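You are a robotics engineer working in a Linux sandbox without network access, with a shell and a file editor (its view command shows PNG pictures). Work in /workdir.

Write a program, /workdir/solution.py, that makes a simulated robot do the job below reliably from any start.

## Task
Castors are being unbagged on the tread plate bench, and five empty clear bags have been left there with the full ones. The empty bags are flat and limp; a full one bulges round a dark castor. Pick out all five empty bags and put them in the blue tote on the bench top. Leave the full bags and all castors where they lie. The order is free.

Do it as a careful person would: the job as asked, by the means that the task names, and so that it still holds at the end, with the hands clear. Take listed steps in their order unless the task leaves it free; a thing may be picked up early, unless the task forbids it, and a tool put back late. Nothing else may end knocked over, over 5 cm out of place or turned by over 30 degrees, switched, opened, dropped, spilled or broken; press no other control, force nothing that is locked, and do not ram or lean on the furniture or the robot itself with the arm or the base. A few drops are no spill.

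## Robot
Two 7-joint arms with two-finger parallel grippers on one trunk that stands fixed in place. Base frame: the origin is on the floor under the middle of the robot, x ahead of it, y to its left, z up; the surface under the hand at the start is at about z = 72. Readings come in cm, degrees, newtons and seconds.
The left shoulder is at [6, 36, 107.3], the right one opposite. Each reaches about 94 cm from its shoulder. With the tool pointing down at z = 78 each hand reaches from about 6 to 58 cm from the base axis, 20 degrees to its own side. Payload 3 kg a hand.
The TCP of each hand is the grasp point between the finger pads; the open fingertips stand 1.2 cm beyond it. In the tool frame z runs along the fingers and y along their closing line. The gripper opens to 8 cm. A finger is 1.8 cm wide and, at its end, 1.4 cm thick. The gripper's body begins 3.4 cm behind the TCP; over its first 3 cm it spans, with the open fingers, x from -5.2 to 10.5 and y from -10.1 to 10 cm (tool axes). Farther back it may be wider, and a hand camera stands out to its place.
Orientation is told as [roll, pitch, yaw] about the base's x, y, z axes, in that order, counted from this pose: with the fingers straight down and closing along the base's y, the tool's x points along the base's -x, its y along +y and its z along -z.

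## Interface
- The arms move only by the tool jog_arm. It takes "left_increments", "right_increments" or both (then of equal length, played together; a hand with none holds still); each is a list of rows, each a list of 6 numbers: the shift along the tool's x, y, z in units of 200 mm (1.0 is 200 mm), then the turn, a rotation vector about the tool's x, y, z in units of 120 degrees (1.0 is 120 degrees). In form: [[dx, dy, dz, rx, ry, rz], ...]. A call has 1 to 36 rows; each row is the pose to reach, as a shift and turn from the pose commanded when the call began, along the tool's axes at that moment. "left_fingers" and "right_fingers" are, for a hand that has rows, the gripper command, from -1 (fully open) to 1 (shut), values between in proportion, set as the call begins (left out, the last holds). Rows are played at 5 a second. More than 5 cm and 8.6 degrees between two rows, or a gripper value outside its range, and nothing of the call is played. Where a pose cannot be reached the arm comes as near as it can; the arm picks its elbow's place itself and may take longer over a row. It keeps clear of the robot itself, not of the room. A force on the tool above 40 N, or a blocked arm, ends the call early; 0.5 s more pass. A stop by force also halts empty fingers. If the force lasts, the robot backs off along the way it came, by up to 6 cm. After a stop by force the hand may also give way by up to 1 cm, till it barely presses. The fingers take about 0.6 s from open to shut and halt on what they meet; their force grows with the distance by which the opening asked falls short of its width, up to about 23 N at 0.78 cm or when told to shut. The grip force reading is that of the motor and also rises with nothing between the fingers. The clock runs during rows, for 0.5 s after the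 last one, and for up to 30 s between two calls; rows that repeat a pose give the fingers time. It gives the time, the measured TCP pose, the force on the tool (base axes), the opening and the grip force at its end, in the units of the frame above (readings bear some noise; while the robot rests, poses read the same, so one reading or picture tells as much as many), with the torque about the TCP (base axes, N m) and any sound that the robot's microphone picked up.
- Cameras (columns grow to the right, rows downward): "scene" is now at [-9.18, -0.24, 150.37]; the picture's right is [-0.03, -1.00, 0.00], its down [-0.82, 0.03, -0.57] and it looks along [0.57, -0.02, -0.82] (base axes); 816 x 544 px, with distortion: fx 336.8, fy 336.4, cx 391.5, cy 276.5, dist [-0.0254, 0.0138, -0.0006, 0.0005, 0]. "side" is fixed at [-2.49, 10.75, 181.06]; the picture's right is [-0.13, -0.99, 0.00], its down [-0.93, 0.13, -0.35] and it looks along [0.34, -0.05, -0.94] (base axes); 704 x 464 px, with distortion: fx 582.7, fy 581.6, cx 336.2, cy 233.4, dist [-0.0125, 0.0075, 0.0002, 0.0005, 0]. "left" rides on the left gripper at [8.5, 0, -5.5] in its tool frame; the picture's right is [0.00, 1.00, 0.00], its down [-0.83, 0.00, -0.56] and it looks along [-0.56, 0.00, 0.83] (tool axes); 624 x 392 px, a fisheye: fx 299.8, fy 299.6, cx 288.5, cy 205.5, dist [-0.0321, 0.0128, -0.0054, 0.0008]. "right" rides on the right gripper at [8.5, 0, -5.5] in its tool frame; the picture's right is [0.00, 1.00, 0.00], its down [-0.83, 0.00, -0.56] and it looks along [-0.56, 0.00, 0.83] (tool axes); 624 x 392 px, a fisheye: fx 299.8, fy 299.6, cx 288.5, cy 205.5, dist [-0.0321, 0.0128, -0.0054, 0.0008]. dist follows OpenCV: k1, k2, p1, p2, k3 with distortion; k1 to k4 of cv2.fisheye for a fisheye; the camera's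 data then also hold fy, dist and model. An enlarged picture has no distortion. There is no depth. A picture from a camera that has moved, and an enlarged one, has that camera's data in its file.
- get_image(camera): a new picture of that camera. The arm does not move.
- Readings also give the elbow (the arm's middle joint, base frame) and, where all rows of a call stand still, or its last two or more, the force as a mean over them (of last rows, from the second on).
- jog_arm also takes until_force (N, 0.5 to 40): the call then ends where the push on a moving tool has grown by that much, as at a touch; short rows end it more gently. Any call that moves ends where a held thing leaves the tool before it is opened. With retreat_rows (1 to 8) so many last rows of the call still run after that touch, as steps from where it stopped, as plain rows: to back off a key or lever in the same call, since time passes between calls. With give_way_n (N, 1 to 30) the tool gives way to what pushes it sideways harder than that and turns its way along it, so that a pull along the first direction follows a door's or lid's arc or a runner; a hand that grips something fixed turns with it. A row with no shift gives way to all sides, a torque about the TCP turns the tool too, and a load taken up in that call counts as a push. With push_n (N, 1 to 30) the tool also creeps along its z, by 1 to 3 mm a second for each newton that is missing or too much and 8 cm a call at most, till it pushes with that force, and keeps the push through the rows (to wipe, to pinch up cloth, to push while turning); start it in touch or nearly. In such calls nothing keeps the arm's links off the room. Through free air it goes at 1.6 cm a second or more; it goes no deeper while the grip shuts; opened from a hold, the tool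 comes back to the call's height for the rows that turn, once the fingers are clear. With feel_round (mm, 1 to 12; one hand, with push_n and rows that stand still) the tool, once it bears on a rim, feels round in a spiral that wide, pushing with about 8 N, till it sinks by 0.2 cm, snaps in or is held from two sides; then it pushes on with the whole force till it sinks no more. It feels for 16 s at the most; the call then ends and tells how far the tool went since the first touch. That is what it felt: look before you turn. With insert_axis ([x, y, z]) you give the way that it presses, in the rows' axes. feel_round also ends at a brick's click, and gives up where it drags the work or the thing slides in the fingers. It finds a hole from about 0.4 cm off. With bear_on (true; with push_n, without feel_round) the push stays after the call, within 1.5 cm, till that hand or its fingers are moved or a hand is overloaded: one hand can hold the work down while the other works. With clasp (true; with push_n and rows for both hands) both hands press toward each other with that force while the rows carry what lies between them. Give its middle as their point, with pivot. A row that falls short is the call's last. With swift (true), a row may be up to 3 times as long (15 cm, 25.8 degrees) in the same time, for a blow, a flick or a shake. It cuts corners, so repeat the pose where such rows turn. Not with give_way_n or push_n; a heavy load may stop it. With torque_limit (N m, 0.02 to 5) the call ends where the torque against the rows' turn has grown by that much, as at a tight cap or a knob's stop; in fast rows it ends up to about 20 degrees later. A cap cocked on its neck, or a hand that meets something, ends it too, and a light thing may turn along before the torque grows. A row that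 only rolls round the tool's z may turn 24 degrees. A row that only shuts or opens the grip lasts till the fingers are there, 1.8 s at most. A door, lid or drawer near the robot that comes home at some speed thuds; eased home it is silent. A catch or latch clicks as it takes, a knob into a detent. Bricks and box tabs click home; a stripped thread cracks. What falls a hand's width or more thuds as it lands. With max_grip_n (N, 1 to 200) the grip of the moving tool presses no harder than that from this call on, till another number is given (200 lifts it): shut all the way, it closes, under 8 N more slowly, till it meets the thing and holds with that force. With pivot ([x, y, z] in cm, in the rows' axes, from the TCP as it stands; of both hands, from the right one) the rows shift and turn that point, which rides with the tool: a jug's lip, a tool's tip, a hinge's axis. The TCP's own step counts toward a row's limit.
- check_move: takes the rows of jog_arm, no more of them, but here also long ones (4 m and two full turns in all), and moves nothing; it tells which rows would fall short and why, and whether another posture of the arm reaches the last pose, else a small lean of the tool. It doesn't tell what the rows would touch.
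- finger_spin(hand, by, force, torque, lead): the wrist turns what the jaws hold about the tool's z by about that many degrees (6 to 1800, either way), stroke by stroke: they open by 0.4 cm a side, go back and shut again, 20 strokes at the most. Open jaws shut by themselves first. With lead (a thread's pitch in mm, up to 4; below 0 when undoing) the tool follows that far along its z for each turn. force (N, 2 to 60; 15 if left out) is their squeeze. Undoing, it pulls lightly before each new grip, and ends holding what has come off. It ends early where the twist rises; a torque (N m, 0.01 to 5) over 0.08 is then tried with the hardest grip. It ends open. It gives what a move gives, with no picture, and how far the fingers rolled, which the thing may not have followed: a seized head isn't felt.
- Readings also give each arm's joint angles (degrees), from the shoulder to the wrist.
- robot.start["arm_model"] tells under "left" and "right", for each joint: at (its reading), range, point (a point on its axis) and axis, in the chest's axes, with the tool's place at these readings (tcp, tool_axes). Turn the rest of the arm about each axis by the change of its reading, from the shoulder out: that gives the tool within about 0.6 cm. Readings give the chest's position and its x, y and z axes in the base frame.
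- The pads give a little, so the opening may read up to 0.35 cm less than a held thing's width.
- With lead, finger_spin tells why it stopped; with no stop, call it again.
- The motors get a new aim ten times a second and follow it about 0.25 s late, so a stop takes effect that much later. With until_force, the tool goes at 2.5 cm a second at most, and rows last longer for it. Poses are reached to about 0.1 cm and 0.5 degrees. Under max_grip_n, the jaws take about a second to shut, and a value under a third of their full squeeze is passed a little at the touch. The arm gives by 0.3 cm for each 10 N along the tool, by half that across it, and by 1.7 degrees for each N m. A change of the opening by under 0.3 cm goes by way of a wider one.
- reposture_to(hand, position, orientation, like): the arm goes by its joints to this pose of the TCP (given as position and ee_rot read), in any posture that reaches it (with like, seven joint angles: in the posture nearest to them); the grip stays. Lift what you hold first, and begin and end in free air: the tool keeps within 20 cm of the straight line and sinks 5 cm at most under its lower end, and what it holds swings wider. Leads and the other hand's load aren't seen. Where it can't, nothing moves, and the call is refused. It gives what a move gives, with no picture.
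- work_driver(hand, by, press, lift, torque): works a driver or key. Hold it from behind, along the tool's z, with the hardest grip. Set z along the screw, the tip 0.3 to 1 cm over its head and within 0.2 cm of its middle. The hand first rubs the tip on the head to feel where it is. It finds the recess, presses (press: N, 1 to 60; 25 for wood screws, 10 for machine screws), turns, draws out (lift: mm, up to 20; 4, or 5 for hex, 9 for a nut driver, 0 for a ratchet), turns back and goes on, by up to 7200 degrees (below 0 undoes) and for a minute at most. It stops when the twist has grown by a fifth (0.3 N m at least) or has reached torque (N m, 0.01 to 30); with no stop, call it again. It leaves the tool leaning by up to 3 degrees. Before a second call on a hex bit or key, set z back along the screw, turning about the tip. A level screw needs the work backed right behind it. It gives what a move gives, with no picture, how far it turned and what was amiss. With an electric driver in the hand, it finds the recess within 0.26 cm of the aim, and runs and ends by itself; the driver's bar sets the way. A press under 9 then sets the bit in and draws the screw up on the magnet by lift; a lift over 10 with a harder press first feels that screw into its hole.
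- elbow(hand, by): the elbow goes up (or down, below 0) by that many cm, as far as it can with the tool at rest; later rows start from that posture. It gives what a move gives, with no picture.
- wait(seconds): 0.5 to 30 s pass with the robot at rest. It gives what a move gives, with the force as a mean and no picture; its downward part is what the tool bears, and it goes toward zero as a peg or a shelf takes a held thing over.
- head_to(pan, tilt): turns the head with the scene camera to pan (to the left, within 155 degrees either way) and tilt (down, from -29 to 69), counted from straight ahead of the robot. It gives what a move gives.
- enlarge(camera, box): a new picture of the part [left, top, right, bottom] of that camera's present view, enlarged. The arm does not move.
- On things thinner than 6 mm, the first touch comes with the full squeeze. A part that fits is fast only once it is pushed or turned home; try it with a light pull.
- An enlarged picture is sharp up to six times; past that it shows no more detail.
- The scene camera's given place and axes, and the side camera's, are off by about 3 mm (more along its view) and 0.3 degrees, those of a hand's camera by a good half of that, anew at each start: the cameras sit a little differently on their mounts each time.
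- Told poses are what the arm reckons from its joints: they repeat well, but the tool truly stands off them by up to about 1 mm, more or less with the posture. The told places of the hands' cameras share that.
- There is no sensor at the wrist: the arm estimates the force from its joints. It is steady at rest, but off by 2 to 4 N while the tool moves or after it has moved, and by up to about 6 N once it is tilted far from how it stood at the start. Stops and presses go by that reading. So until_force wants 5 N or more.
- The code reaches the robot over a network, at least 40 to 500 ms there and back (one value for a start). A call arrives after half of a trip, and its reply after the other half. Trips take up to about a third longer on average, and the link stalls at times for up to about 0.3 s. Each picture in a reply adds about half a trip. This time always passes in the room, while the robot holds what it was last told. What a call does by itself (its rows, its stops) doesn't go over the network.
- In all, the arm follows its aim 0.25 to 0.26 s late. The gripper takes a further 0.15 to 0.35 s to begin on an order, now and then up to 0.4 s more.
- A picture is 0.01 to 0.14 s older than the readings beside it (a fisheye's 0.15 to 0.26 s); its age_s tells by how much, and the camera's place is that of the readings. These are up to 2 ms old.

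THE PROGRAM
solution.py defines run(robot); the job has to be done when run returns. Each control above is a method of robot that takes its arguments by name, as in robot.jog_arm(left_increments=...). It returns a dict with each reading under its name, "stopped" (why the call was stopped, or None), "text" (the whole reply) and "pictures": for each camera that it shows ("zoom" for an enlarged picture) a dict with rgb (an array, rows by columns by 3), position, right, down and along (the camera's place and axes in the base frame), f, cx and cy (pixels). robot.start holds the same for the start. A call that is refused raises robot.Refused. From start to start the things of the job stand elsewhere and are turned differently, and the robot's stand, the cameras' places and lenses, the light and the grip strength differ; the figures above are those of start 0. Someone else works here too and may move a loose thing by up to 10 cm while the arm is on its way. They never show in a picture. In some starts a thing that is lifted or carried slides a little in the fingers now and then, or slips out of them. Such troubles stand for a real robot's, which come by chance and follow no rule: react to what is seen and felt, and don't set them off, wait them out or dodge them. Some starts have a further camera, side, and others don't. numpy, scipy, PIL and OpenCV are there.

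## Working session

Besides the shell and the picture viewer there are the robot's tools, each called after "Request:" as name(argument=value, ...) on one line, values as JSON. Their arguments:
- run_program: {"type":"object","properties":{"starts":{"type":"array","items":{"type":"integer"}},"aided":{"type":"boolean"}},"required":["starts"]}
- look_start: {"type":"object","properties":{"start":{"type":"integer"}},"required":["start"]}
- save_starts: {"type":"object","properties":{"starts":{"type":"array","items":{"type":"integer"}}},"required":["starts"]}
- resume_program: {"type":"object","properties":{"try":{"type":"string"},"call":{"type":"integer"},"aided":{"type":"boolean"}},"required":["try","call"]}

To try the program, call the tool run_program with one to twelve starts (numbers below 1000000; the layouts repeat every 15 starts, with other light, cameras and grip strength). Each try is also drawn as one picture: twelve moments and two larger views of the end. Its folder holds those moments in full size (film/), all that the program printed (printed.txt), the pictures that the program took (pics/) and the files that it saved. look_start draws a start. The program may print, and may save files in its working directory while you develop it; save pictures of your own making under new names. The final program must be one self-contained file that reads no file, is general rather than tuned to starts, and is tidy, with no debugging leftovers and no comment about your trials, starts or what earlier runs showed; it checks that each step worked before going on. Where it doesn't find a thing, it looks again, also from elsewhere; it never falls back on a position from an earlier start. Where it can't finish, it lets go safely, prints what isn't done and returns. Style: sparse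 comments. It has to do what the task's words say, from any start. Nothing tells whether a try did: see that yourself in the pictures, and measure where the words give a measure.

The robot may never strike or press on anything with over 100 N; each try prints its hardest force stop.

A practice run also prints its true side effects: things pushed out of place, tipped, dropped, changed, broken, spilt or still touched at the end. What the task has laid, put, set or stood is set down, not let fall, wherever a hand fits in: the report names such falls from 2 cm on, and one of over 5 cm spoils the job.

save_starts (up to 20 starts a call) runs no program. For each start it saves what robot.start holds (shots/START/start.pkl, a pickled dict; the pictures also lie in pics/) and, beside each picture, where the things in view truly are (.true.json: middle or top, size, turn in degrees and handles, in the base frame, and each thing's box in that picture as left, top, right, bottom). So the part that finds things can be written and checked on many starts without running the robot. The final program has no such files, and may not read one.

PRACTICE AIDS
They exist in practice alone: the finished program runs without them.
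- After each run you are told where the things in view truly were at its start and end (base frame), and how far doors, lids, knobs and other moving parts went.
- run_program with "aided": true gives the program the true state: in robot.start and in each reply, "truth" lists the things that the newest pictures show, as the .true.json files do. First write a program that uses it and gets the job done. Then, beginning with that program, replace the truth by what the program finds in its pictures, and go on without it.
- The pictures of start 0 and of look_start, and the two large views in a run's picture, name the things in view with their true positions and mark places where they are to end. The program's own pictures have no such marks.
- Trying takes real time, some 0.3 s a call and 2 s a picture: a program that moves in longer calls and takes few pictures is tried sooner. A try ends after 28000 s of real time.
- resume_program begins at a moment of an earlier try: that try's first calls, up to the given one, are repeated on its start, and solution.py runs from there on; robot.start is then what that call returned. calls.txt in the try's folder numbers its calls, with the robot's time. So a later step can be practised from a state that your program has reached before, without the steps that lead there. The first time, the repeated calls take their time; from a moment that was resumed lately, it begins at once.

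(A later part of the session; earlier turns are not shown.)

View /workdir/dev/m0.png

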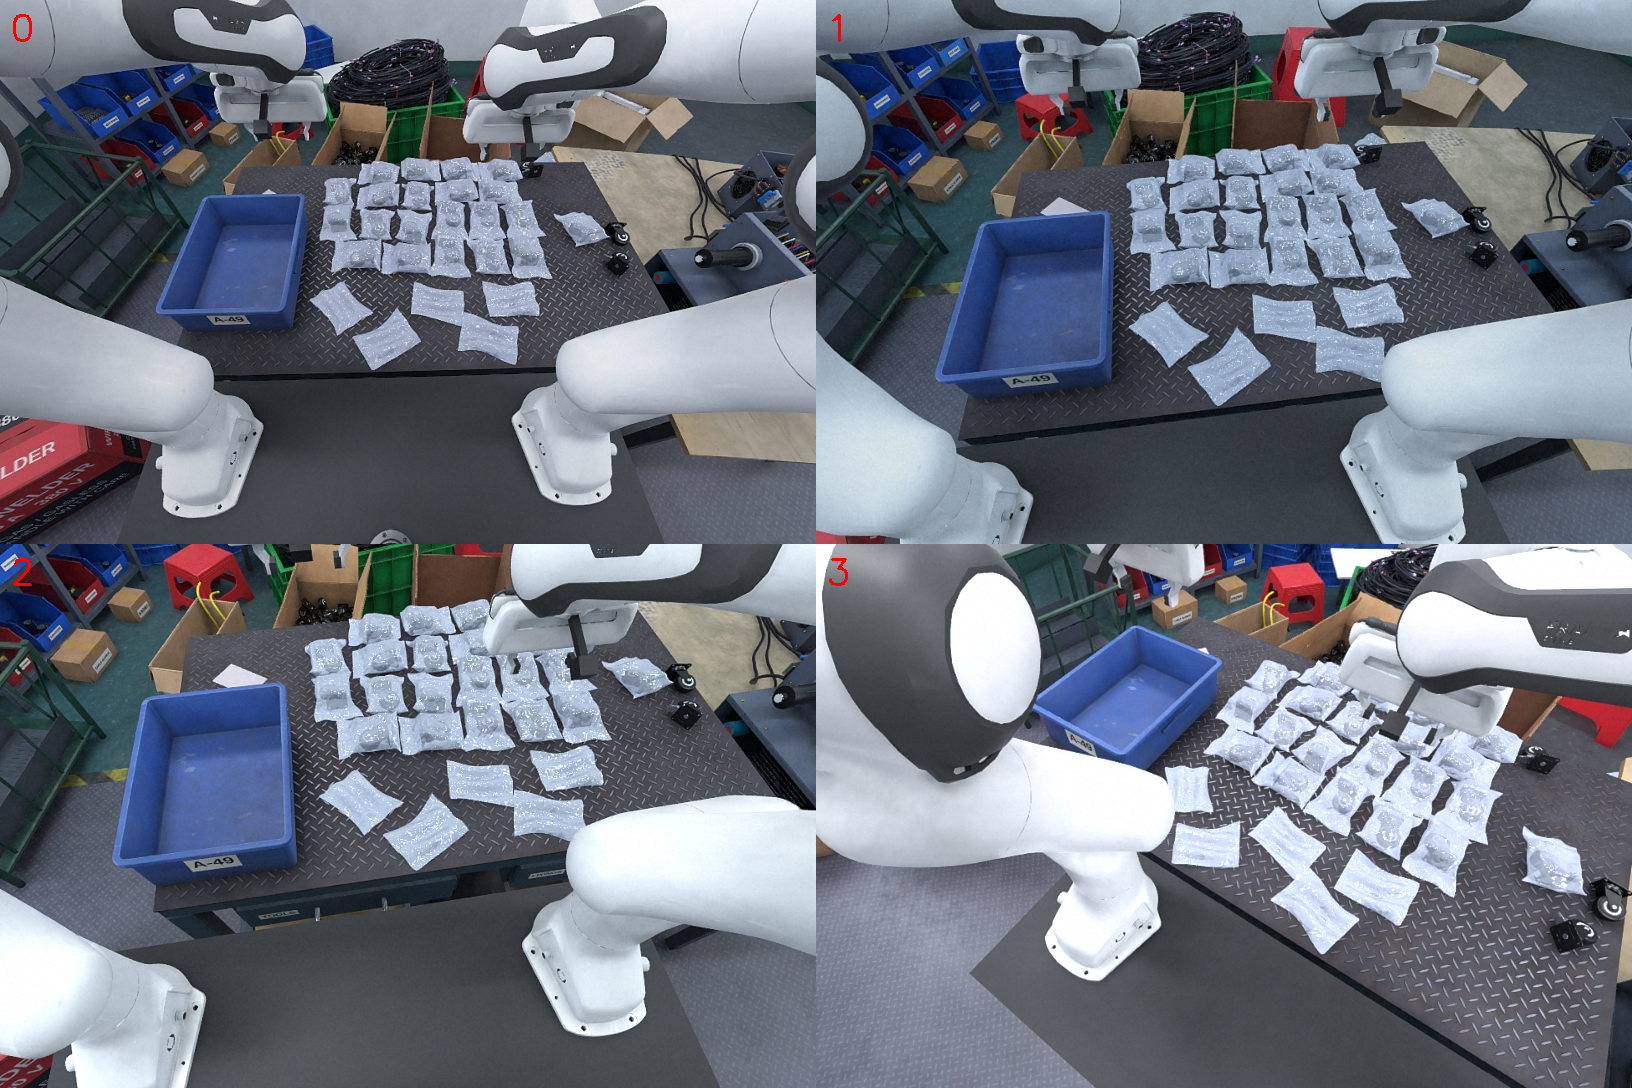

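View /workdir/dev/m1.png

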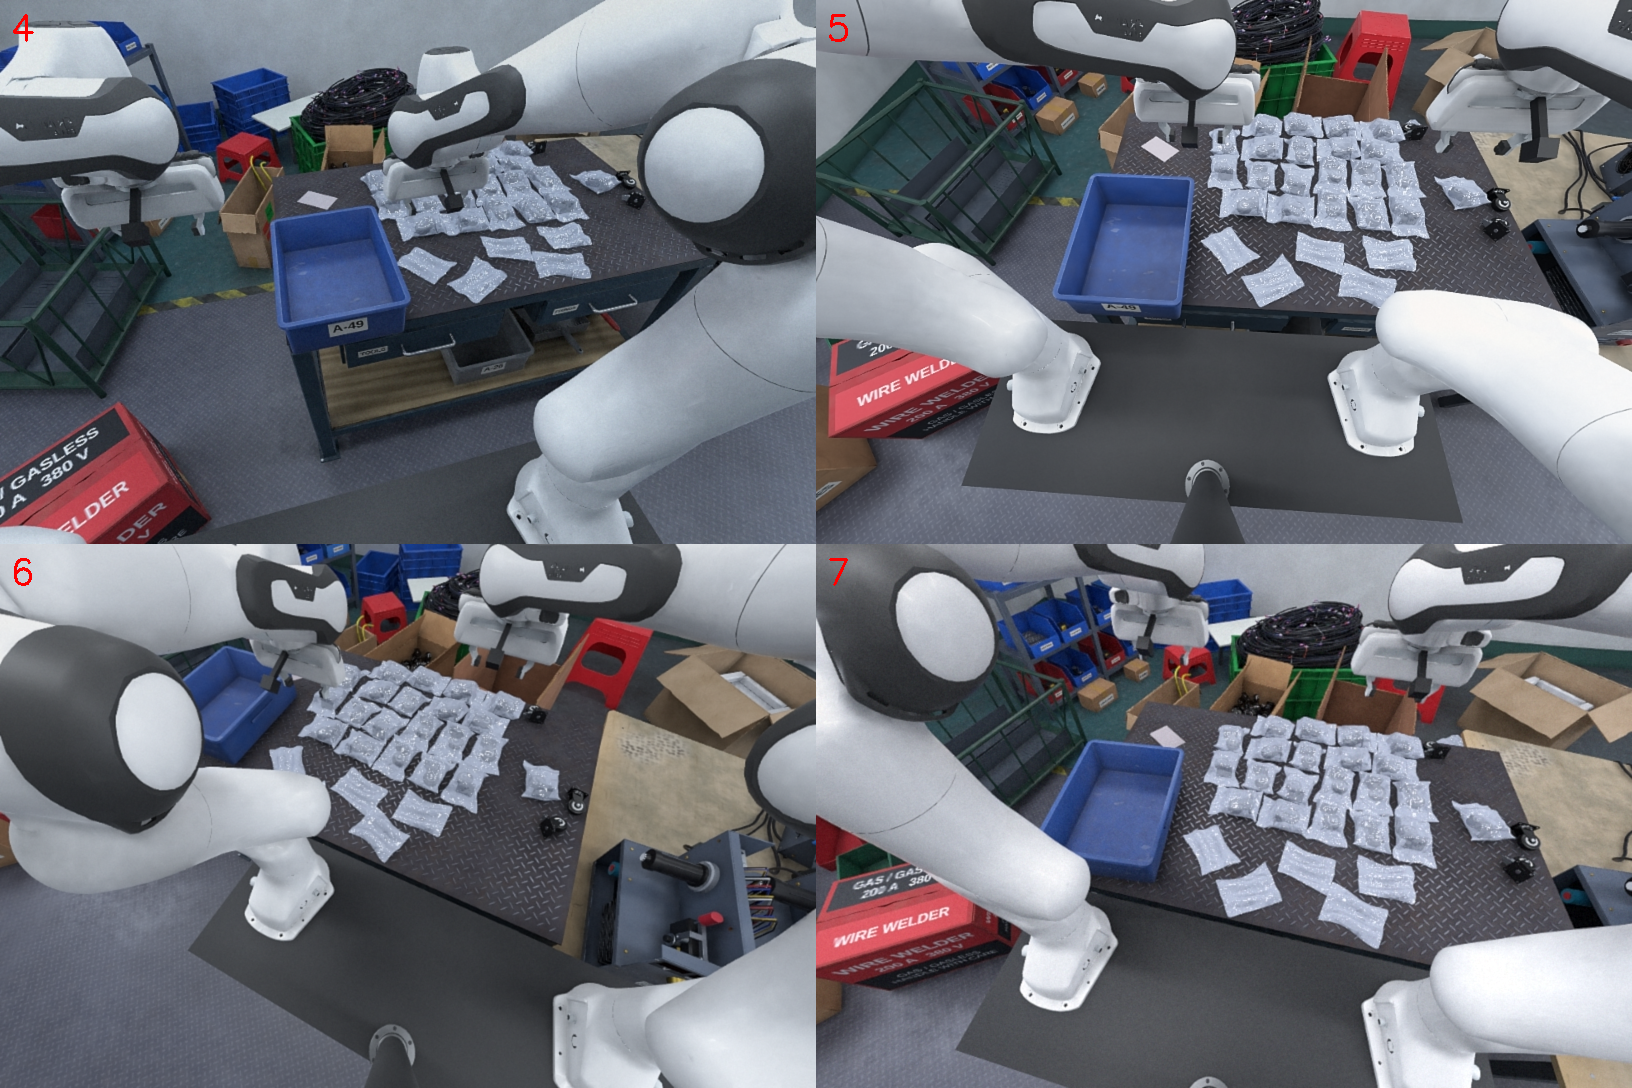

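View /workdir/dev/m2.png

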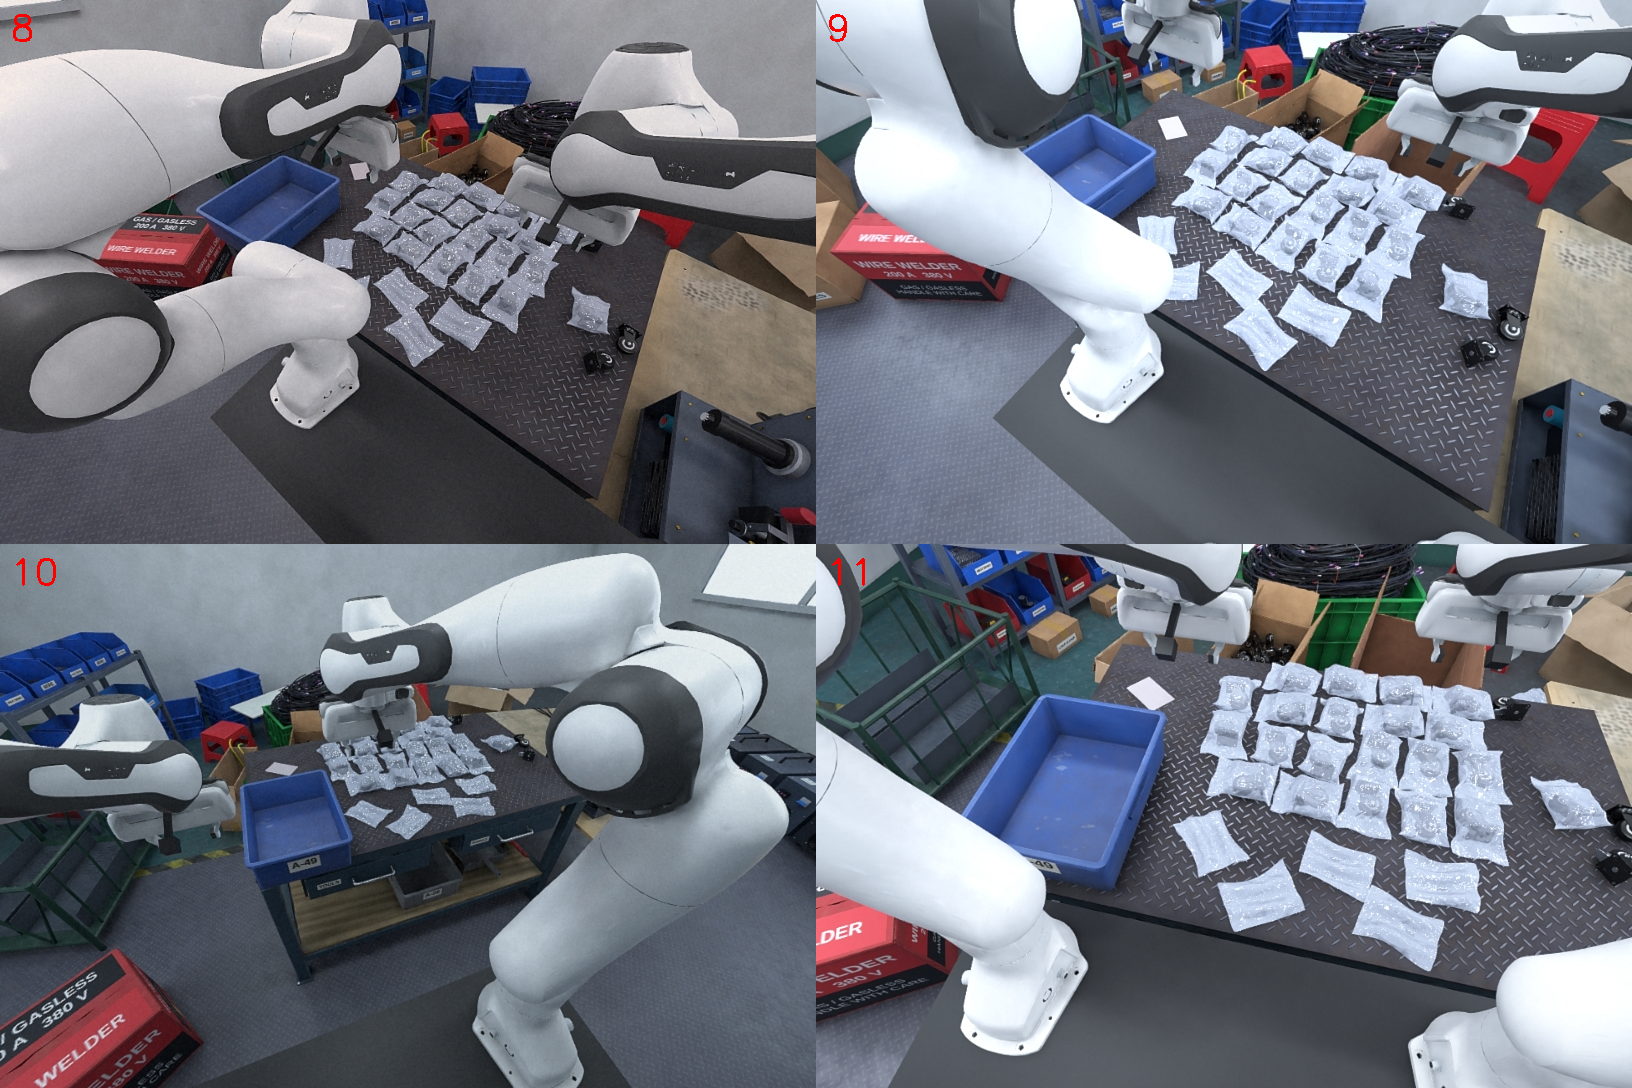

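View /workdir/dev/m3.png

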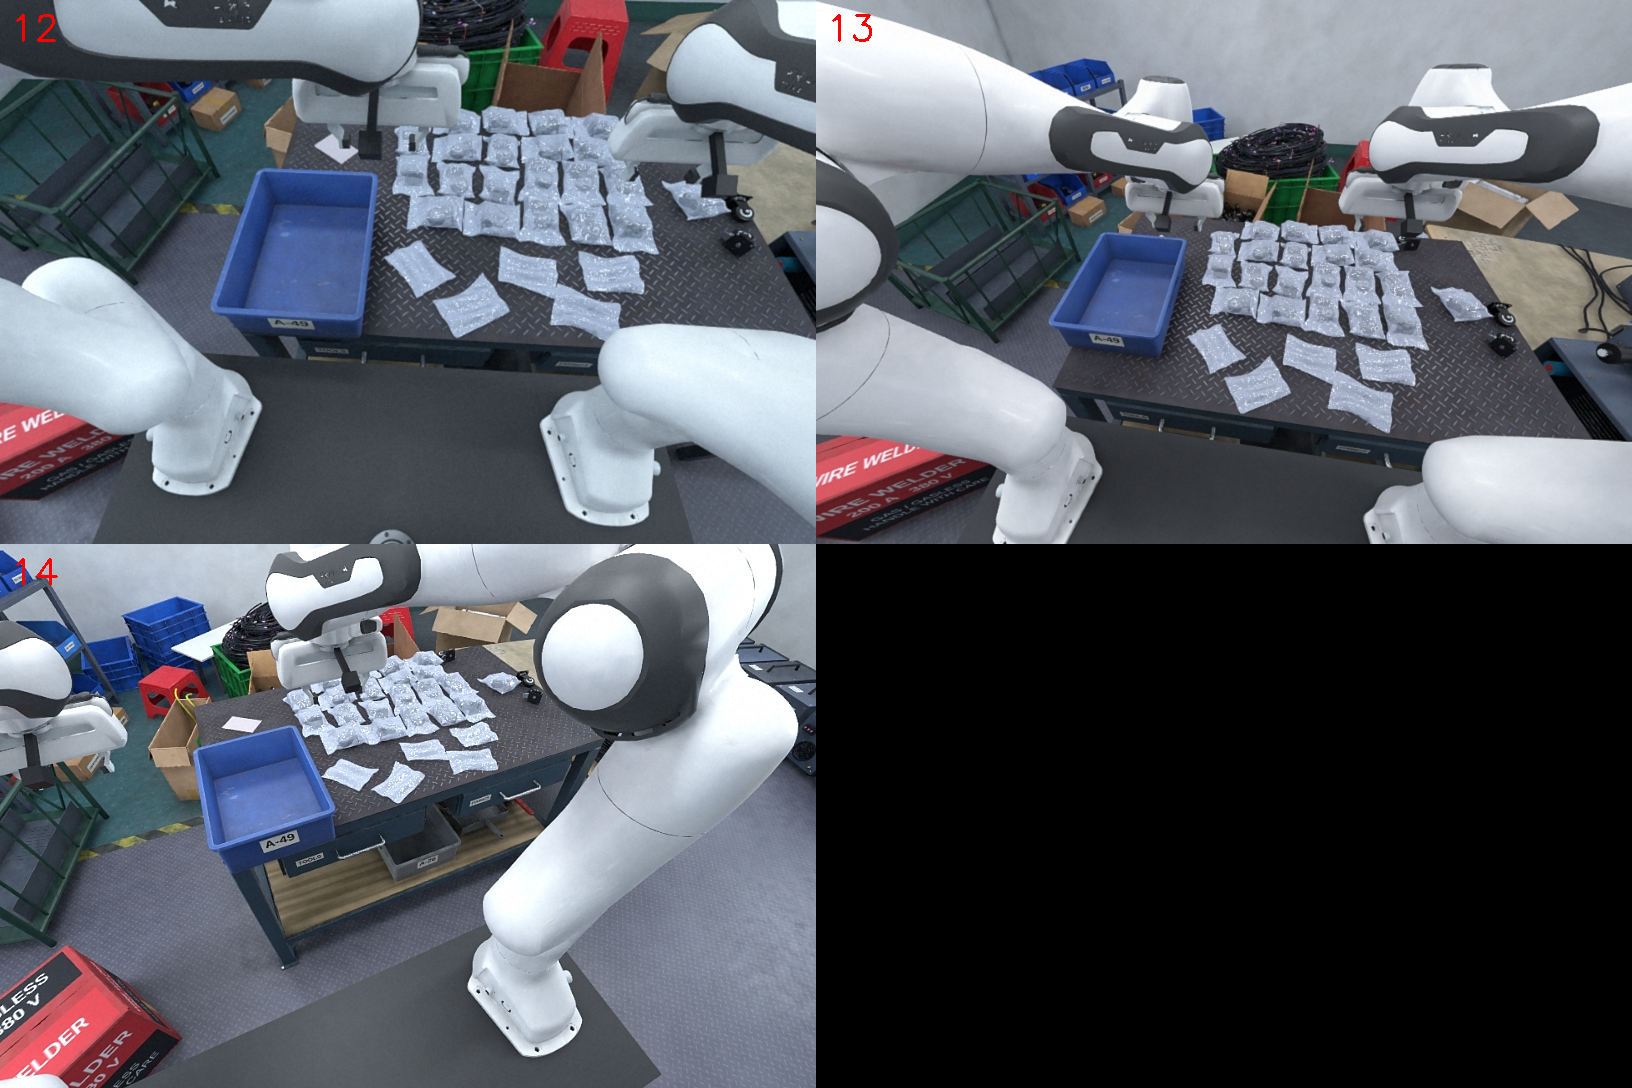

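```bash
cd /workdir; cat > dev/base.py <<'E'
import numpy as np, cv2, time, pickle
from scipy.spatial.transform import Rotation as Rot
DOWN=np.diag([-1.,1,-1])
class B:
    def __init__(s,robot):
        s.r=robot; s.last=robot.start; s.n=0
    def call(s,name,**k):
        t=time.time()
        s.last=r=getattr(s.r,name)(**k)
        print('>>',name,{a:(b if 'incr' not in a else len(b)) for a,b in k.items()},'real %.1f'%(time.time()-t),list(r.get('pictures',{})))
        if 'left_position' in r: s.st=r
        return r
    def pose(s,h):
        st=getattr(s,'st',s.r.start)
        return np.array(st[h+'_position']),Rot.from_euler('xyz',st[h+'_ee_rot'],degrees=True).as_matrix()@DOWN
    def rows(s,h,p,R,step=4.5,turn=8):
        p0,R0=s.pose(h)
        d=R0.T@(np.array(p,float)-p0); rv=Rot.from_matrix(R0.T@R).as_rotvec(degrees=True)
        n=max(1,int(np.ceil(max(np.linalg.norm(d)/step,np.linalg.norm(rv)/turn))))
        return [[float(v) for v in np.r_[d*k/n/20,rv*k/n/120]] for k in range(1,n+1)]
    def move(s,h,p,R,step=4.5,fingers=None,**k):
        a={h+'_increments':s.rows(h,p,R,step)}
        if fingers is not None:a[h+'_fingers']=fingers
        r=s.call('jog_arm',**a,**k); s.show(h); return r
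    def still(s,h,n,fingers=None,**k):
        a={h+'_increments':[[0.]*6]*n}
        if fingers is not None:a[h+'_fingers']=fingers
        r=s.call('jog_arm',**a,**k); s.show(h); return r
    def show(s,h):
        r=s.st
        print('   t',r['time_s'],r[h+'_position'],r[h+'_ee_rot'],'F',r[h+'_ft_force'],'gap',r[h+'_finger_gap'],r[h+'_grip_force'],'stop',r['stopped'])
    def truth(s):
        for t in s.last.get('truth',[]) if isinstance(s.last.get('truth',[]),list) else s.last['truth']['things']:
            if 'empty' in t['name'] or 'tote' in t['name']: print('      ',t['name'][:12],t['centre'],t.get('top_z'),t.get('corners'),t.get('yaw'))
def ori(yaw,tilt=0,az=0):
    a=np.radians(az)
    return Rot.from_rotvec(np.radians(tilt)*np.array([np.sin(a),-np.cos(a),0])).as_matrix()@Rot.from_euler('z',yaw,degrees=True).as_matrix()@DOWN
E
cat dev/base.py > solution.py; cat >> solution.py <<'E'
def run(robot):
    b=B(robot); h='right'
    b.truth()
    R=ori(-8)
    r=b.move(h,[32,-13.8,95],R); print(r['text']); print(list(r))
    r=b.call('get_image',camera='right'); print(r['text']); b.truth()
    r=b.call('enlarge',camera='scene',box=[300,200,570,380]); print(r['text']); print({a:v for a,v in r['pictures']['zoom'].items() if a!='rgb'},r['pictures']['zoom']['rgb'].shape)
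    r=b.call('check_move',right_increments=b.rows(h,[90,-50,74],R)); print(r)
    r=b.move(h,[36.5,-13.8,82],R)
    r=b.call('get_image',camera='right'); b.truth()
    r=b.move(h,[36.5,-13.8,76],R)
    r=b.move(h,[36.5,-13.8,72],R,step=.5,until_force=6); print(r['text'])
    r=b.call('get_image',camera='right'); b.truth()
    r=b.still(h,5,fingers=1); print(r['text'])
    r=b.call('get_image',camera='right'); b.truth()
    r=b.move(h,[36.5,-13.8,95],R,step=3); print(r['text'])
    r=b.call('get_image',camera='right'); b.truth()
    r=b.call('get_image',camera='scene'); b.truth()
E
```

```text
(no output)
```

Request:
run_program(starts=[0], aided=true)

```text
start 0: the program ran to its end; ended at 15 s after 14 calls; force stops 0; side effects: empty bag is still touched; picture: runs/002_start0/film.png
truly, at the start (base frame, cm): leftmost empty polythene bag of the heap middle [36.3, 11.8, 73.0]; blue tote middle [48.8, 38.0, 78.0], turned -90.0 degrees; empty polythene bag middle [26.6, -0.3, 72.9]; empty polythene bag middle [36.5, -13.8, 73.0]; empty polythene bag middle [26.7, -25.7, 72.9]; frontmost empty polythene bag of the heap middle [37.3, -33.7, 73.1]; castor out of the front-row bag second from the ri middle [53.3, -30.2, 74.5], turned -89.0 degrees; front-row full polythene bag second from the right middle [52.3, -30.6, 74.0]; castor fork middle [51.4, -30.8, 74.0], turned to -2.6 degrees (shut 0.0, open 360.0); full polythene bag middle [52.1, -18.9, 74.0]; bagged castor middle [56.5, -18.8, 74.5], turned -95.0 degrees; castor fork middle [54.5, -19.2, 74.0], turned to -2.2 degrees (shut 0.0, open 360.0); castor wheel middle [49.6, -31.7, 73.6], turned to -0.4 degrees (shut 0.0, open 360.0); castor wheel middle [52.6, -19.9, 73.6],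 turned to -0.0 degrees (shut 0.0, open 360.0); full polythene bag middle [51.3, -41.8, 74.0]; bagged castor middle [50.0, -42.2, 74.5], turned 90.0 degrees
truly, at the end (base frame, cm): leftmost empty polythene bag of the heap middle [36.3, 11.8, 73.0]; blue tote middle [48.8, 38.0, 78.0], turned -90.0 degrees; empty polythene bag middle [26.6, -0.3, 72.9]; empty polythene bag middle [36.6, -13.5, 94.2]; empty polythene bag middle [27.2, -25.4, 72.9]; frontmost empty polythene bag of the heap middle [37.3, -33.7, 73.1]; full polythene bag middle [51.4, -6.1, 74.0]; castor fork middle [51.3, -6.5, 74.0], turned to -1.2 degrees (shut 0.0, open 360.0); bagged castor middle [51.0, -4.5, 74.5], turned -5.0 degrees; castor wheel middle [52.0, -8.4, 73.6], turned to -0.0 degrees (shut 0.0, open 360.0); full polythene bag middle [52.1, -18.9, 74.0]; castor wheel middle [52.6, -19.9, 73.6], turned to -0.0 degrees (shut 0.0, open 360.0); castor fork middle [54.5, -19.2, 74.0], turned to -2.2 degrees (shut 0.0, open 360.0); bagged castor middle [56.5, -18.8, 74.5], turned -95.0 degrees; front-row full polythene bag second from the right middle [52.3, -30.6, 74.0]; castor wheel middle [49.6, -31.7, 73.6], turned to -0.4 degrees (shut 0.0, open 360.0)
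truly, parts that move: castor fork turns from 0 (shut) to 360 (open) degrees: -2.6 at the start, -2.6 to -2.6 on the way, -2.6 at the end; castor fork turns from 0 (shut) to 360 (open) degrees: -2.2 at the start, -2.2 to -2.2 on the way, -2.2 at the end; castor wheel turns from 0 (shut) to 360 (open) degrees: -0.4 at the start, -0.4 to -0.4 on the way, -0.4 at the end; castor wheel turns from 0 (shut) to 360 (open) degrees: -0 at the start, -0 to -0 on the way, -0 at the end; castor fork turns from 0 (shut) to 360 (open) degrees: -1.2 at the start, -1.2 to -1.2 on the way, -1.2 at the end; castor wheel turns from 0 (shut) to 360 (open) degrees: -0 at the start, -0 to -0 on the way, -0 at the end
 73.8], [31.8, -26.9, 73.8], [32.3, -40.9, 72.0]] None
>> jog_arm {'right_increments': 8} real 9.9 []
   t 14.5 [36.52, -13.82, 94.91] [-0.2, 0.2, -8.1] F [-1.5, -2.9, -0.8] gap 0.18 23.3 stop None
time_s: 14.5
left_position: [55.44, 20.8, 111.2]
left_ee_rot: [0.0, 0.0, -0.1]
left_ft_force: [-0.5, -0.7, -0.9]
left_torque: [0.21, -0.3, 0.06]
left_finger_gap: 7.99
left_grip_force: 0.0
left_joint angles: [11.1, -6.9, 5.8, 120.4, 0.8, 66.5, 16.4]
left_elbow: [10.1, 34.39, 139.72]
right_position: [36.52, -13.82, 94.91]
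right_ee_rot: [-0.2, 0.2, -8.1]
right_ft_force: [-1.5, -2.9, -0.8]
right_torque: [0.63, 0.03, -0.31]
right_finger_gap: 0.18
right_grip_force: 23.3
right_joint angles: [12.7, -19.6, 25.0, 158.0, 12.5, 40.8, 35.0]
right_elbow: [1.8, -33.39, 139.59]
right joints allow a turn about the tool's z of: [120.0, -260.0]
chest position: [0.01, -0.01, 107.32]
chest axes: [[1.0, 0.0, -0.0001], [0.0, 1.0, 0.0], [0.0001, 0.0, 1.0]]
head pan, tilt: [-1.9, 54.9]
>> get_image {'camera': 'right'} real 2.2 ['right']
       leftmost emp [36.3, 11.8, 73.0] 74.2 [[45.1, 11.7, 72.1], [39.0, 20.9, 72.7], [27.8, 12.4, 73.0], [34.0, 3.2, 73.4]] None
       blue tote [48.8, 38.0, 78.0] None None -90.0
       empty polyth [26.6, -0.3, 72.9] 74.2 [[35.1, -3.0, 73.7], [28.0, 8.9, 72.0], [18.4, 3.5, 72.8], [25.6, -8.6, 73.0]] None
       empty polyth [36.5, -13.5, 94.2] 97.1 [[40.6, -18.9, 93.4], [40.1, -9.8, 92.9], [33.1, -11.1, 94.4], [32.8, -18.7, 95.3]] None
       empty polyth [27.2, -25.4, 72.9] 74.1 [[34.9, -21.1, 72.3], [24.4, -17.1, 72.0], [18.8, -30.1, 73.0], [29.1, -33.9, 73.1]] None
       frontmost em [37.3, -33.7, 73.1] 74.2 [[43.2, -41.2, 72.9], [43.0, -27.0, 73.8], [31.8, -26.9, 73.8], [32.3, -40.9, 72.0]] None
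>> get_image {'camera': 'scene'} real 2.5 ['scene']
       leftmost emp [36.3, 11.8, 73.0] 74.2 [[45.1, 11.7, 72.1], [39.0, 20.9, 72.7], [27.8, 12.4, 73.0], [34.0, 3.2, 73.4]] None
       blue tote [48.8, 38.0, 78.0] None None -90.0
       empty polyth [26.6, -0.3, 72.9] 74.2 [[35.1, -3.0, 73.7], [28.0, 8.9, 72.0], [18.4, 3.5, 72.8], [25.6, -8.6, 73.0]] None
       empty polyth [36.5, -13.5, 94.2] 97.1 [[40.6, -18.9, 93.4], [40.1, -9.8, 92.9], [33.1, -11.1, 94.4], [32.8, -18.7, 95.3]] None
       empty polyth [27.2, -25.4, 72.9] 74.1 [[34.9, -21.1, 72.3], [24.4, -17.1, 72.0], [18.8, -30.1, 73.0], [29.1, -33.9, 73.1]] None
       frontmost em [37.3, -33.7, 73.1] 74.2 [[43.2, -41.2, 72.9], [43.0, -27.0, 73.8], [31.8, -26.9, 73.8], [32.3, -40.9, 72.0]] None
```

```bash
cd /workdir; ls runs/002_start0 runs/002_start0/*/; cat runs/002_start0/calls.txt | cut -c1-200; grep -v "^       \|^left_\|^chest\|^right_" runs/002_start0/printed.txt | cut -c1-1500
```

```text
runs/002_start0:
calls.txt
film
film.png
pics
printed.txt
solution.py

runs/002_start0/film/:
00_0s.png
01_0s.png
02_7s.png
03_7s.png
04_7s.png
05_12s.png
06_12s.png
07_15s.png
08_15s.png
09_15s.png
10_15s.png
11_15s.png

runs/002_start0/pics/:
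000_left.json
000_left.png
000_right.json
000_right.png
000_scene.json
000_scene.png
000_side.json
000_side.png
002_right.json
002_right.png
003_zoom.json
003_zoom.png
006_right.json
006_right.png
010_right.json
010_right.png
013_right.json
013_right.png
015_right.json
015_right.png
016_scene.json
016_scene.png
1 1.8 s jog_arm
2 1.9 s get_image
3 2.0 s enlarge
4 2.1 s check_move
5 3.4 s jog_arm
6 3.5 s get_image
7 4.5 s jog_arm
8 6.5 s jog_arm
9 6.6 s get_image
10 12.2 s jog_arm
11 12.3 s get_image
12 14.5 s jog_arm
13 14.6 s get_image
14 14.7 s get_image
>> jog_arm {'right_increments': 6} real 1.6 []
   t 1.8 [31.92, -13.8, 94.91] [-0.2, -0.3, -8.2] F [-2.4, -2.1, 0.3] gap 7.99 0.1 stop None
time_s: 1.8
right joints allow a turn about the tool's z of: [110.0, -300.0]
head pan, tilt: [-1.9, 54.9]
['stopped', 'text', 'time_s', 'left_position', 'left_ee_rot', 'left_ft_force', 'left_torque', 'left_finger_gap', 'left_grip_force', 'left_joint angles', 'left_elbow', 'right_position', 'right_ee_rot', 'right_ft_force', 'right_torque', 'right_finger_gap', 'right_grip_force', 'right_joint angles', 'right_elbow', "right joints allow a turn about the tool's z of", 'chest position', 'chest axes', 'head pan, tilt', 'truth', 'pictures']
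>> get_image {'camera': 'right'} real 1.9 ['right']
taken
>> enlarge {'camera': 'scene', 'box': [300, 200, 570, 380]} real 1.9 ['zoom']
2.99 times; it has an f, cx and cy of its own
{'position': array([ -9.2 ,  -0.26, 150.37]), 'right': array([-3.380e-02, -9.994e-01, -1.000e-04]), 'down': array([-0.8176,  0.0277, -0.5751]), 'along': array([ 0.5748, -0.0194, -0.8181]), 'f': 1005.4, 'cx': 276.8, 'cy': 229.8, 'age_s': 0.024} (542, 816, 3)
>> check_move {'right_increments': 16} real 0.6 []
{'stopped': None, 'text': 'right hand would fall short: row 15, 16 (row 15: the arm is stretched; short by 1.7 cm and 0.0 degrees; no clear posture reaches the last pose from here)', 'right hand would fall short': 'row 15, 16 (row 15: the arm is stretched; short by 1.7 cm and 0.0 degrees; no clear posture reaches the last pose from here)', 'truth': [{'name': 'leftmost empty polythene bag of the heap', 'centre': [36.3, 11.8, 73.0], 'corners': [[45.1, 11.7, 72.1], [39.0, 20.9, 72.7], [27.8, 12.4, 73.0], [34.0, 3.2, 73.4]], 'top_z': 74.2}, {'name': 'blue tote', 'centre': [48.8, 38.0, 78.0], 'size': [30.0, 40.0, 12.0], 'yaw': -90.0, 'tilt': 0, 'foot_top_z': [72.0, 84.0]}, {'name': 'empty polythene bag', 'centre': [26.6, -0.3, 72.9], 'corners': [[35.1, -3.0, 73.7], [28.0, 8.9, 72.0], [18.4, 3.5, 72.8], [25.6, -8.6, 73.0]], 'top_z': 74.2}, {'name': 'empty polythene bag', 'centre': [36.5, -13.8, 73.0], 'corners': [[43.6, -8.1, 73.2], [32.6, -6.5, 74.4], [29.8, -20.1, 72.0], [40.7, -21.8, 72.4]], 'top_z': 74.4}, {'name': 'empty polythene bag', 'centre': [26.7, -25.7, 72.9], 'corners': [[34.1, -20.8, 72.5], [23.3, -17.6, 72.0], [18.7, -31.0, 73.1], [29.3, -34.0, 73.1]], 'top_z': 74.2}, {'name': 'frontmost empty polythene bag of the heap', 'centre': [37.3, -33.7, 73.1], 'corners': [[43.2, -41.2, 72.9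], [43.0, -27.0, 73.8], [31.8, -26.9, 73.8], [32.3, -40.9, 72.0]], 'top_z': 74.2}, {'name': 'full polythene bag', 'centre': [51.4, -6.1, 74.0], 'corners': [[58.0, 0.4, 73.6], [46.9, 1.1, 73
>> jog_arm {'right_increments': 4} real 1.2 []
   t 3.4 [36.48, -13.74, 82.11] [0.1, 0.3, -7.5] F [-0.6, 0.2, -0.2] gap 7.99 0.1 stop None
>> get_image {'camera': 'right'} real 1.9 ['right']
>> jog_arm {'right_increments': 2} real 1.3 []
   t 4.5 [36.49, -13.81, 75.94] [0.1, 0.0, -8.2] F [0.4, -1.3, 0.5] gap 7.99 0.0 stop None
>> jog_arm {'right_increments': 8, 'until_force': 6} real 5.9 []
   t 6.5 [36.48, -13.8, 73.35] [0.0, 0.0, -8.2] F [-0.3, 0.2, 4.1] gap 7.99 0.0 stop stopped in row 7 (right hand): the force on the tool changed by as much as was asked; the commanded pose now lies on the row's line, as far along as the tool got
time_s: 6.5
right joints allow a turn about the tool's z of: [130.0, -310.0]
head pan, tilt: [-1.9, 54.9]
stopped in row 7 (right hand): the force on the tool changed by as much as was asked; the commanded pose now lies on the row's line, as far along as the tool got
>> get_image {'camera': 'right'} real 2.6 ['right']
>> jog_arm {'right_increments': 5, 'right_fingers': 1} real 20.1 []
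   t 12.2 [36.49, -13.75, 73.39] [0.1, -0.1, -8.1] F [-0.1, -0.6, 2.3] gap 0.18 23.0 stop None
time_s: 12.2
right joints allow a turn about the tool's z of: [130.0, -310.0]
head pan, tilt: [-1.9, 54.9]
>> get_image {'camera': 'right'} real 2.9 ['right']
>> jog_arm {'right_increments': 8} real 9.9 []
   t 14.5 [36.52, -13.82, 94.91] [-0.2, 0.2, -8.1] F [-1.5, -2.9, -0.8] gap 0.18 23.3 stop None
time_s: 14.5
right joints allow a turn about the tool's z of: [120.0, -260.0]
head pan, tilt: [-1.9, 54.9]
>> get_image {'camera': 'right'} real 2.2 ['right']
>> get_image {'camera': 'scene'} real 2.5 ['scene']
```

View /workdir/runs/002_start0/film.png

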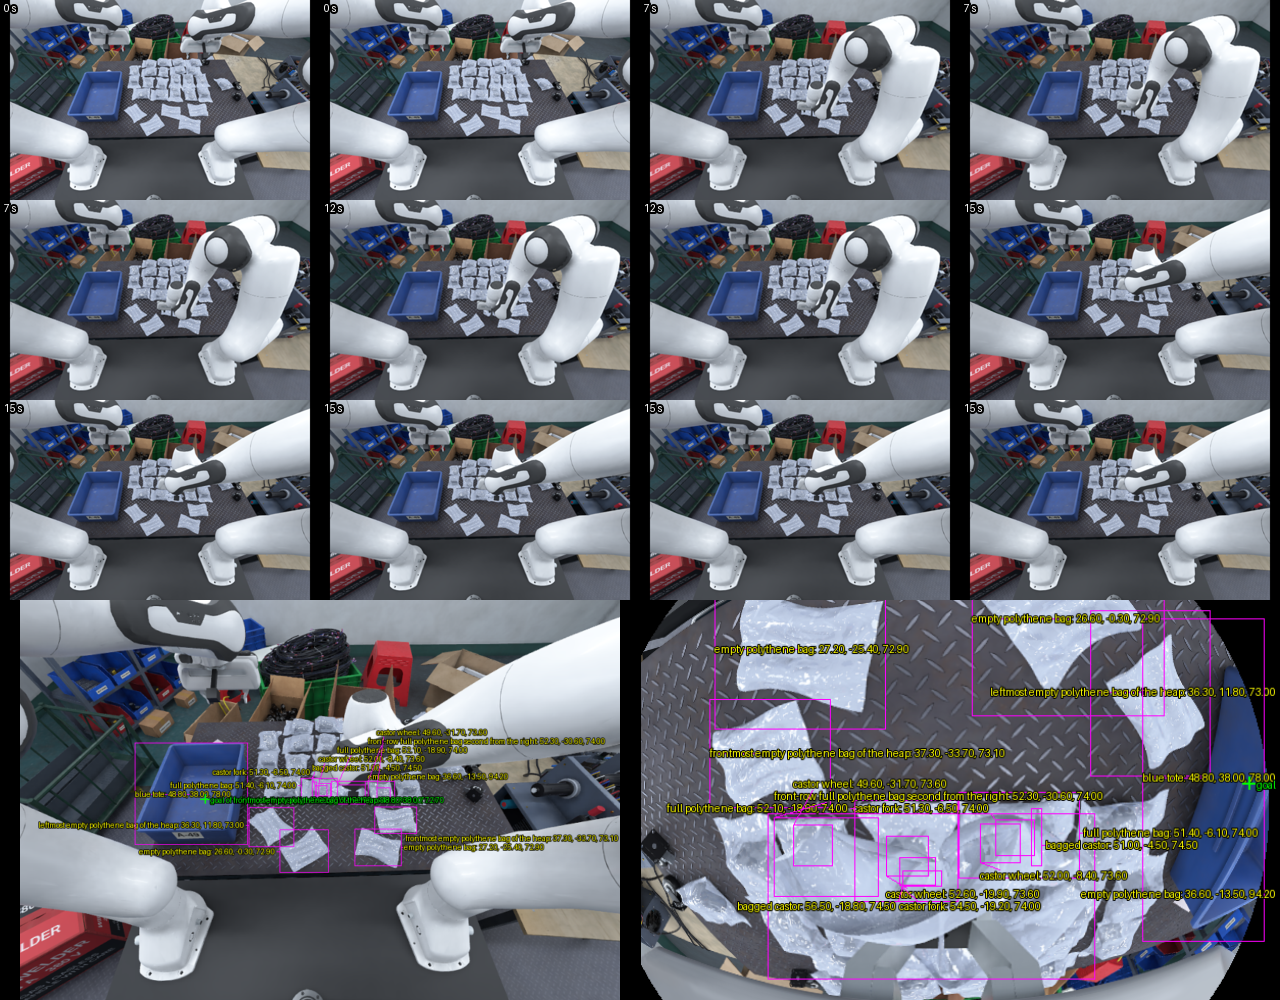

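```bash
cd /workdir; cat > dev/grid.py <<'E'
import sys,cv2,numpy as np
out,cols=sys.argv[1],int(sys.argv[2]); fs=sys.argv[3:]
ims=[cv2.imread(f) for f in fs]
h,w=ims[0].shape[:2]
ims=[cv2.resize(i,(w,h),interpolation=cv2.INTER_AREA) for i in ims]
for i,f in zip(ims,fs): cv2.putText(i,'/'.join(f.split('/')[-3:]),(5,15),0,.45,(0,0,255),1)
while len(ims)%cols: ims.append(np.zeros_like(ims[0]))
g=np.vstack([np.hstack(ims[i:i+cols]) for i in range(0,len(ims),cols)])
s=min(1,1700/g.shape[1],1300/g.shape[0])
cv2.imwrite(out,cv2.resize(g,None,fx=s,fy=s,interpolation=cv2.INTER_AREA))
E
P=runs/002_start0/pics; python3 dev/grid.py dev/g.png 2 $P/002_right.png $P/006_right.png $P/010_right.png $P/013_right.png $P/015_right.png $P/000_right.png
```

```text
(no output)
```

View /workdir/dev/g.png

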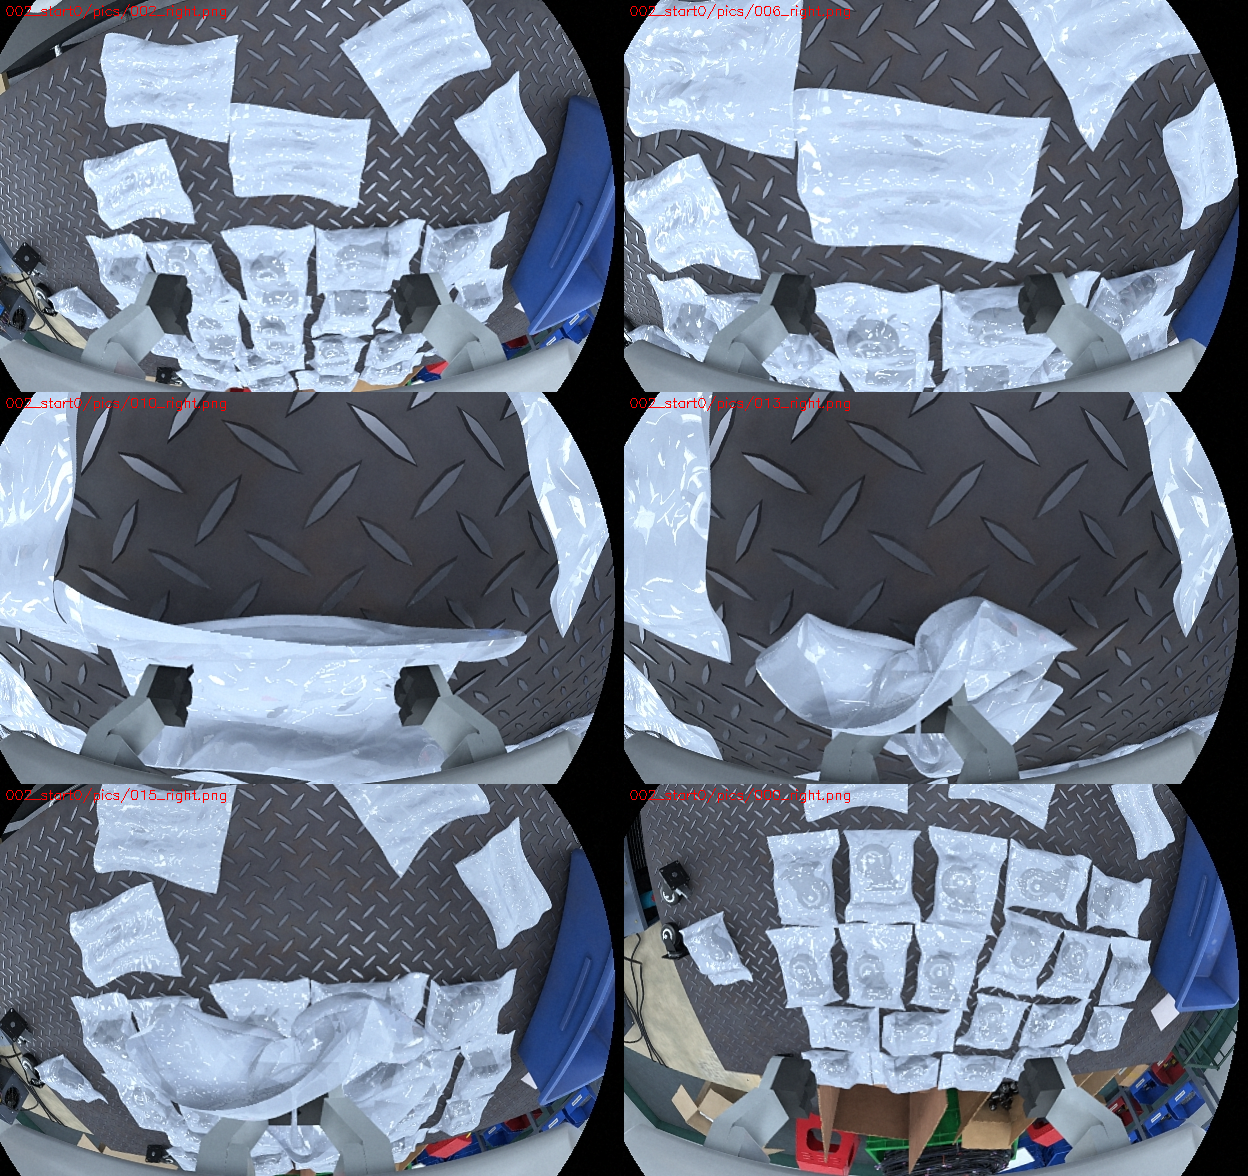

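View /workdir/runs/002_start0/pics/003_zoom.png

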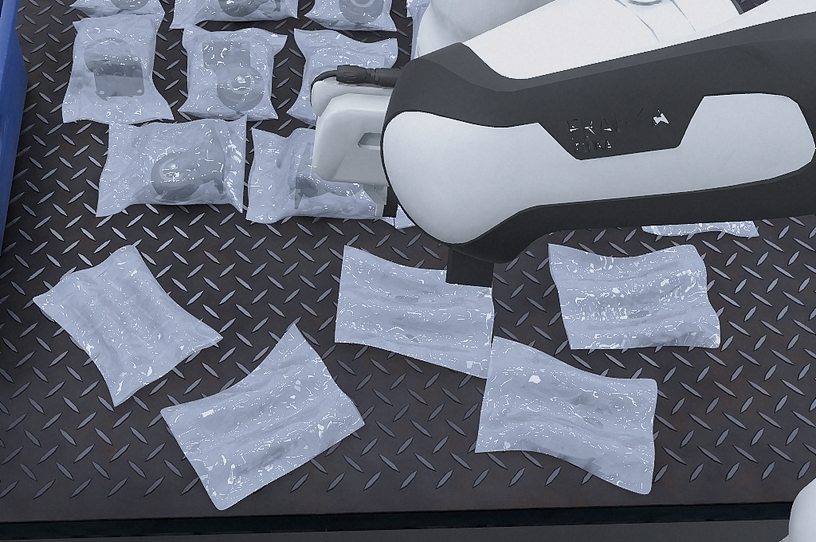

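```bash
cd /workdir; cat dev/base.py > solution.py; cat >> solution.py <<'E'
def run(robot):
    b=B(robot); h='left'
    b.move('right',[35,-62,115],ori(-40))
    b.move('right',[12,-75,120],ori(-80))
    b.still('right',1,fingers=1)
    print(b.st['right_joint angles'])
    bags=[((36.3,11.8),4,0,8),((26.6,-.3),3,0,-3),((36.5,-13.8),5,0,3),((26.7,-25.7),6.5,0,8),((36.1,-31),4.5,15,-3)]
    for (x,y),op,tilt,dx in bags:
        az=np.degrees(np.arctan2(y-36,x-6)); R=ori(az,tilt,az)
        print('=========',x,y,op,tilt)
        r=b.call('check_move',left_increments=b.rows(h,[x,y,73],R)); print(r['text'])
        b.move(h,[x,y,92],R,fingers=1-op/4)
        b.call('get_image',camera=h); b.truth()
        b.move(h,[x,y,76],R)
        b.move(h,[x,y,72],R,step=.5,until_force=6); print(b.st['left_joint angles'])
        b.still(h,1,fingers=1)
        b.move(h,[x,y,92],R,step=3)
        b.call('get_image',camera=h); b.truth()
        b.move(h,[48.8+dx,38,92],ori(0))
        b.call('get_image',camera=h); b.truth()
        b.move(h,[48.8+dx,38,80],ori(0))
        b.move(h,[48.8+dx,38,75],ori(0),step=.5,until_force=7); b.truth()
        b.still(h,1,fingers=-1); b.truth()
        b.move(h,[48.8+dx,38,92],ori(0),step=3)
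        b.call('get_image',camera=h); b.truth()
    b.move(h,[55,30,115],ori(0))
    b.call('enlarge',camera='scene',box=[130,180,370,340]); b.truth()
    print('\n'*3000)
E
```

```text
(no output)
```

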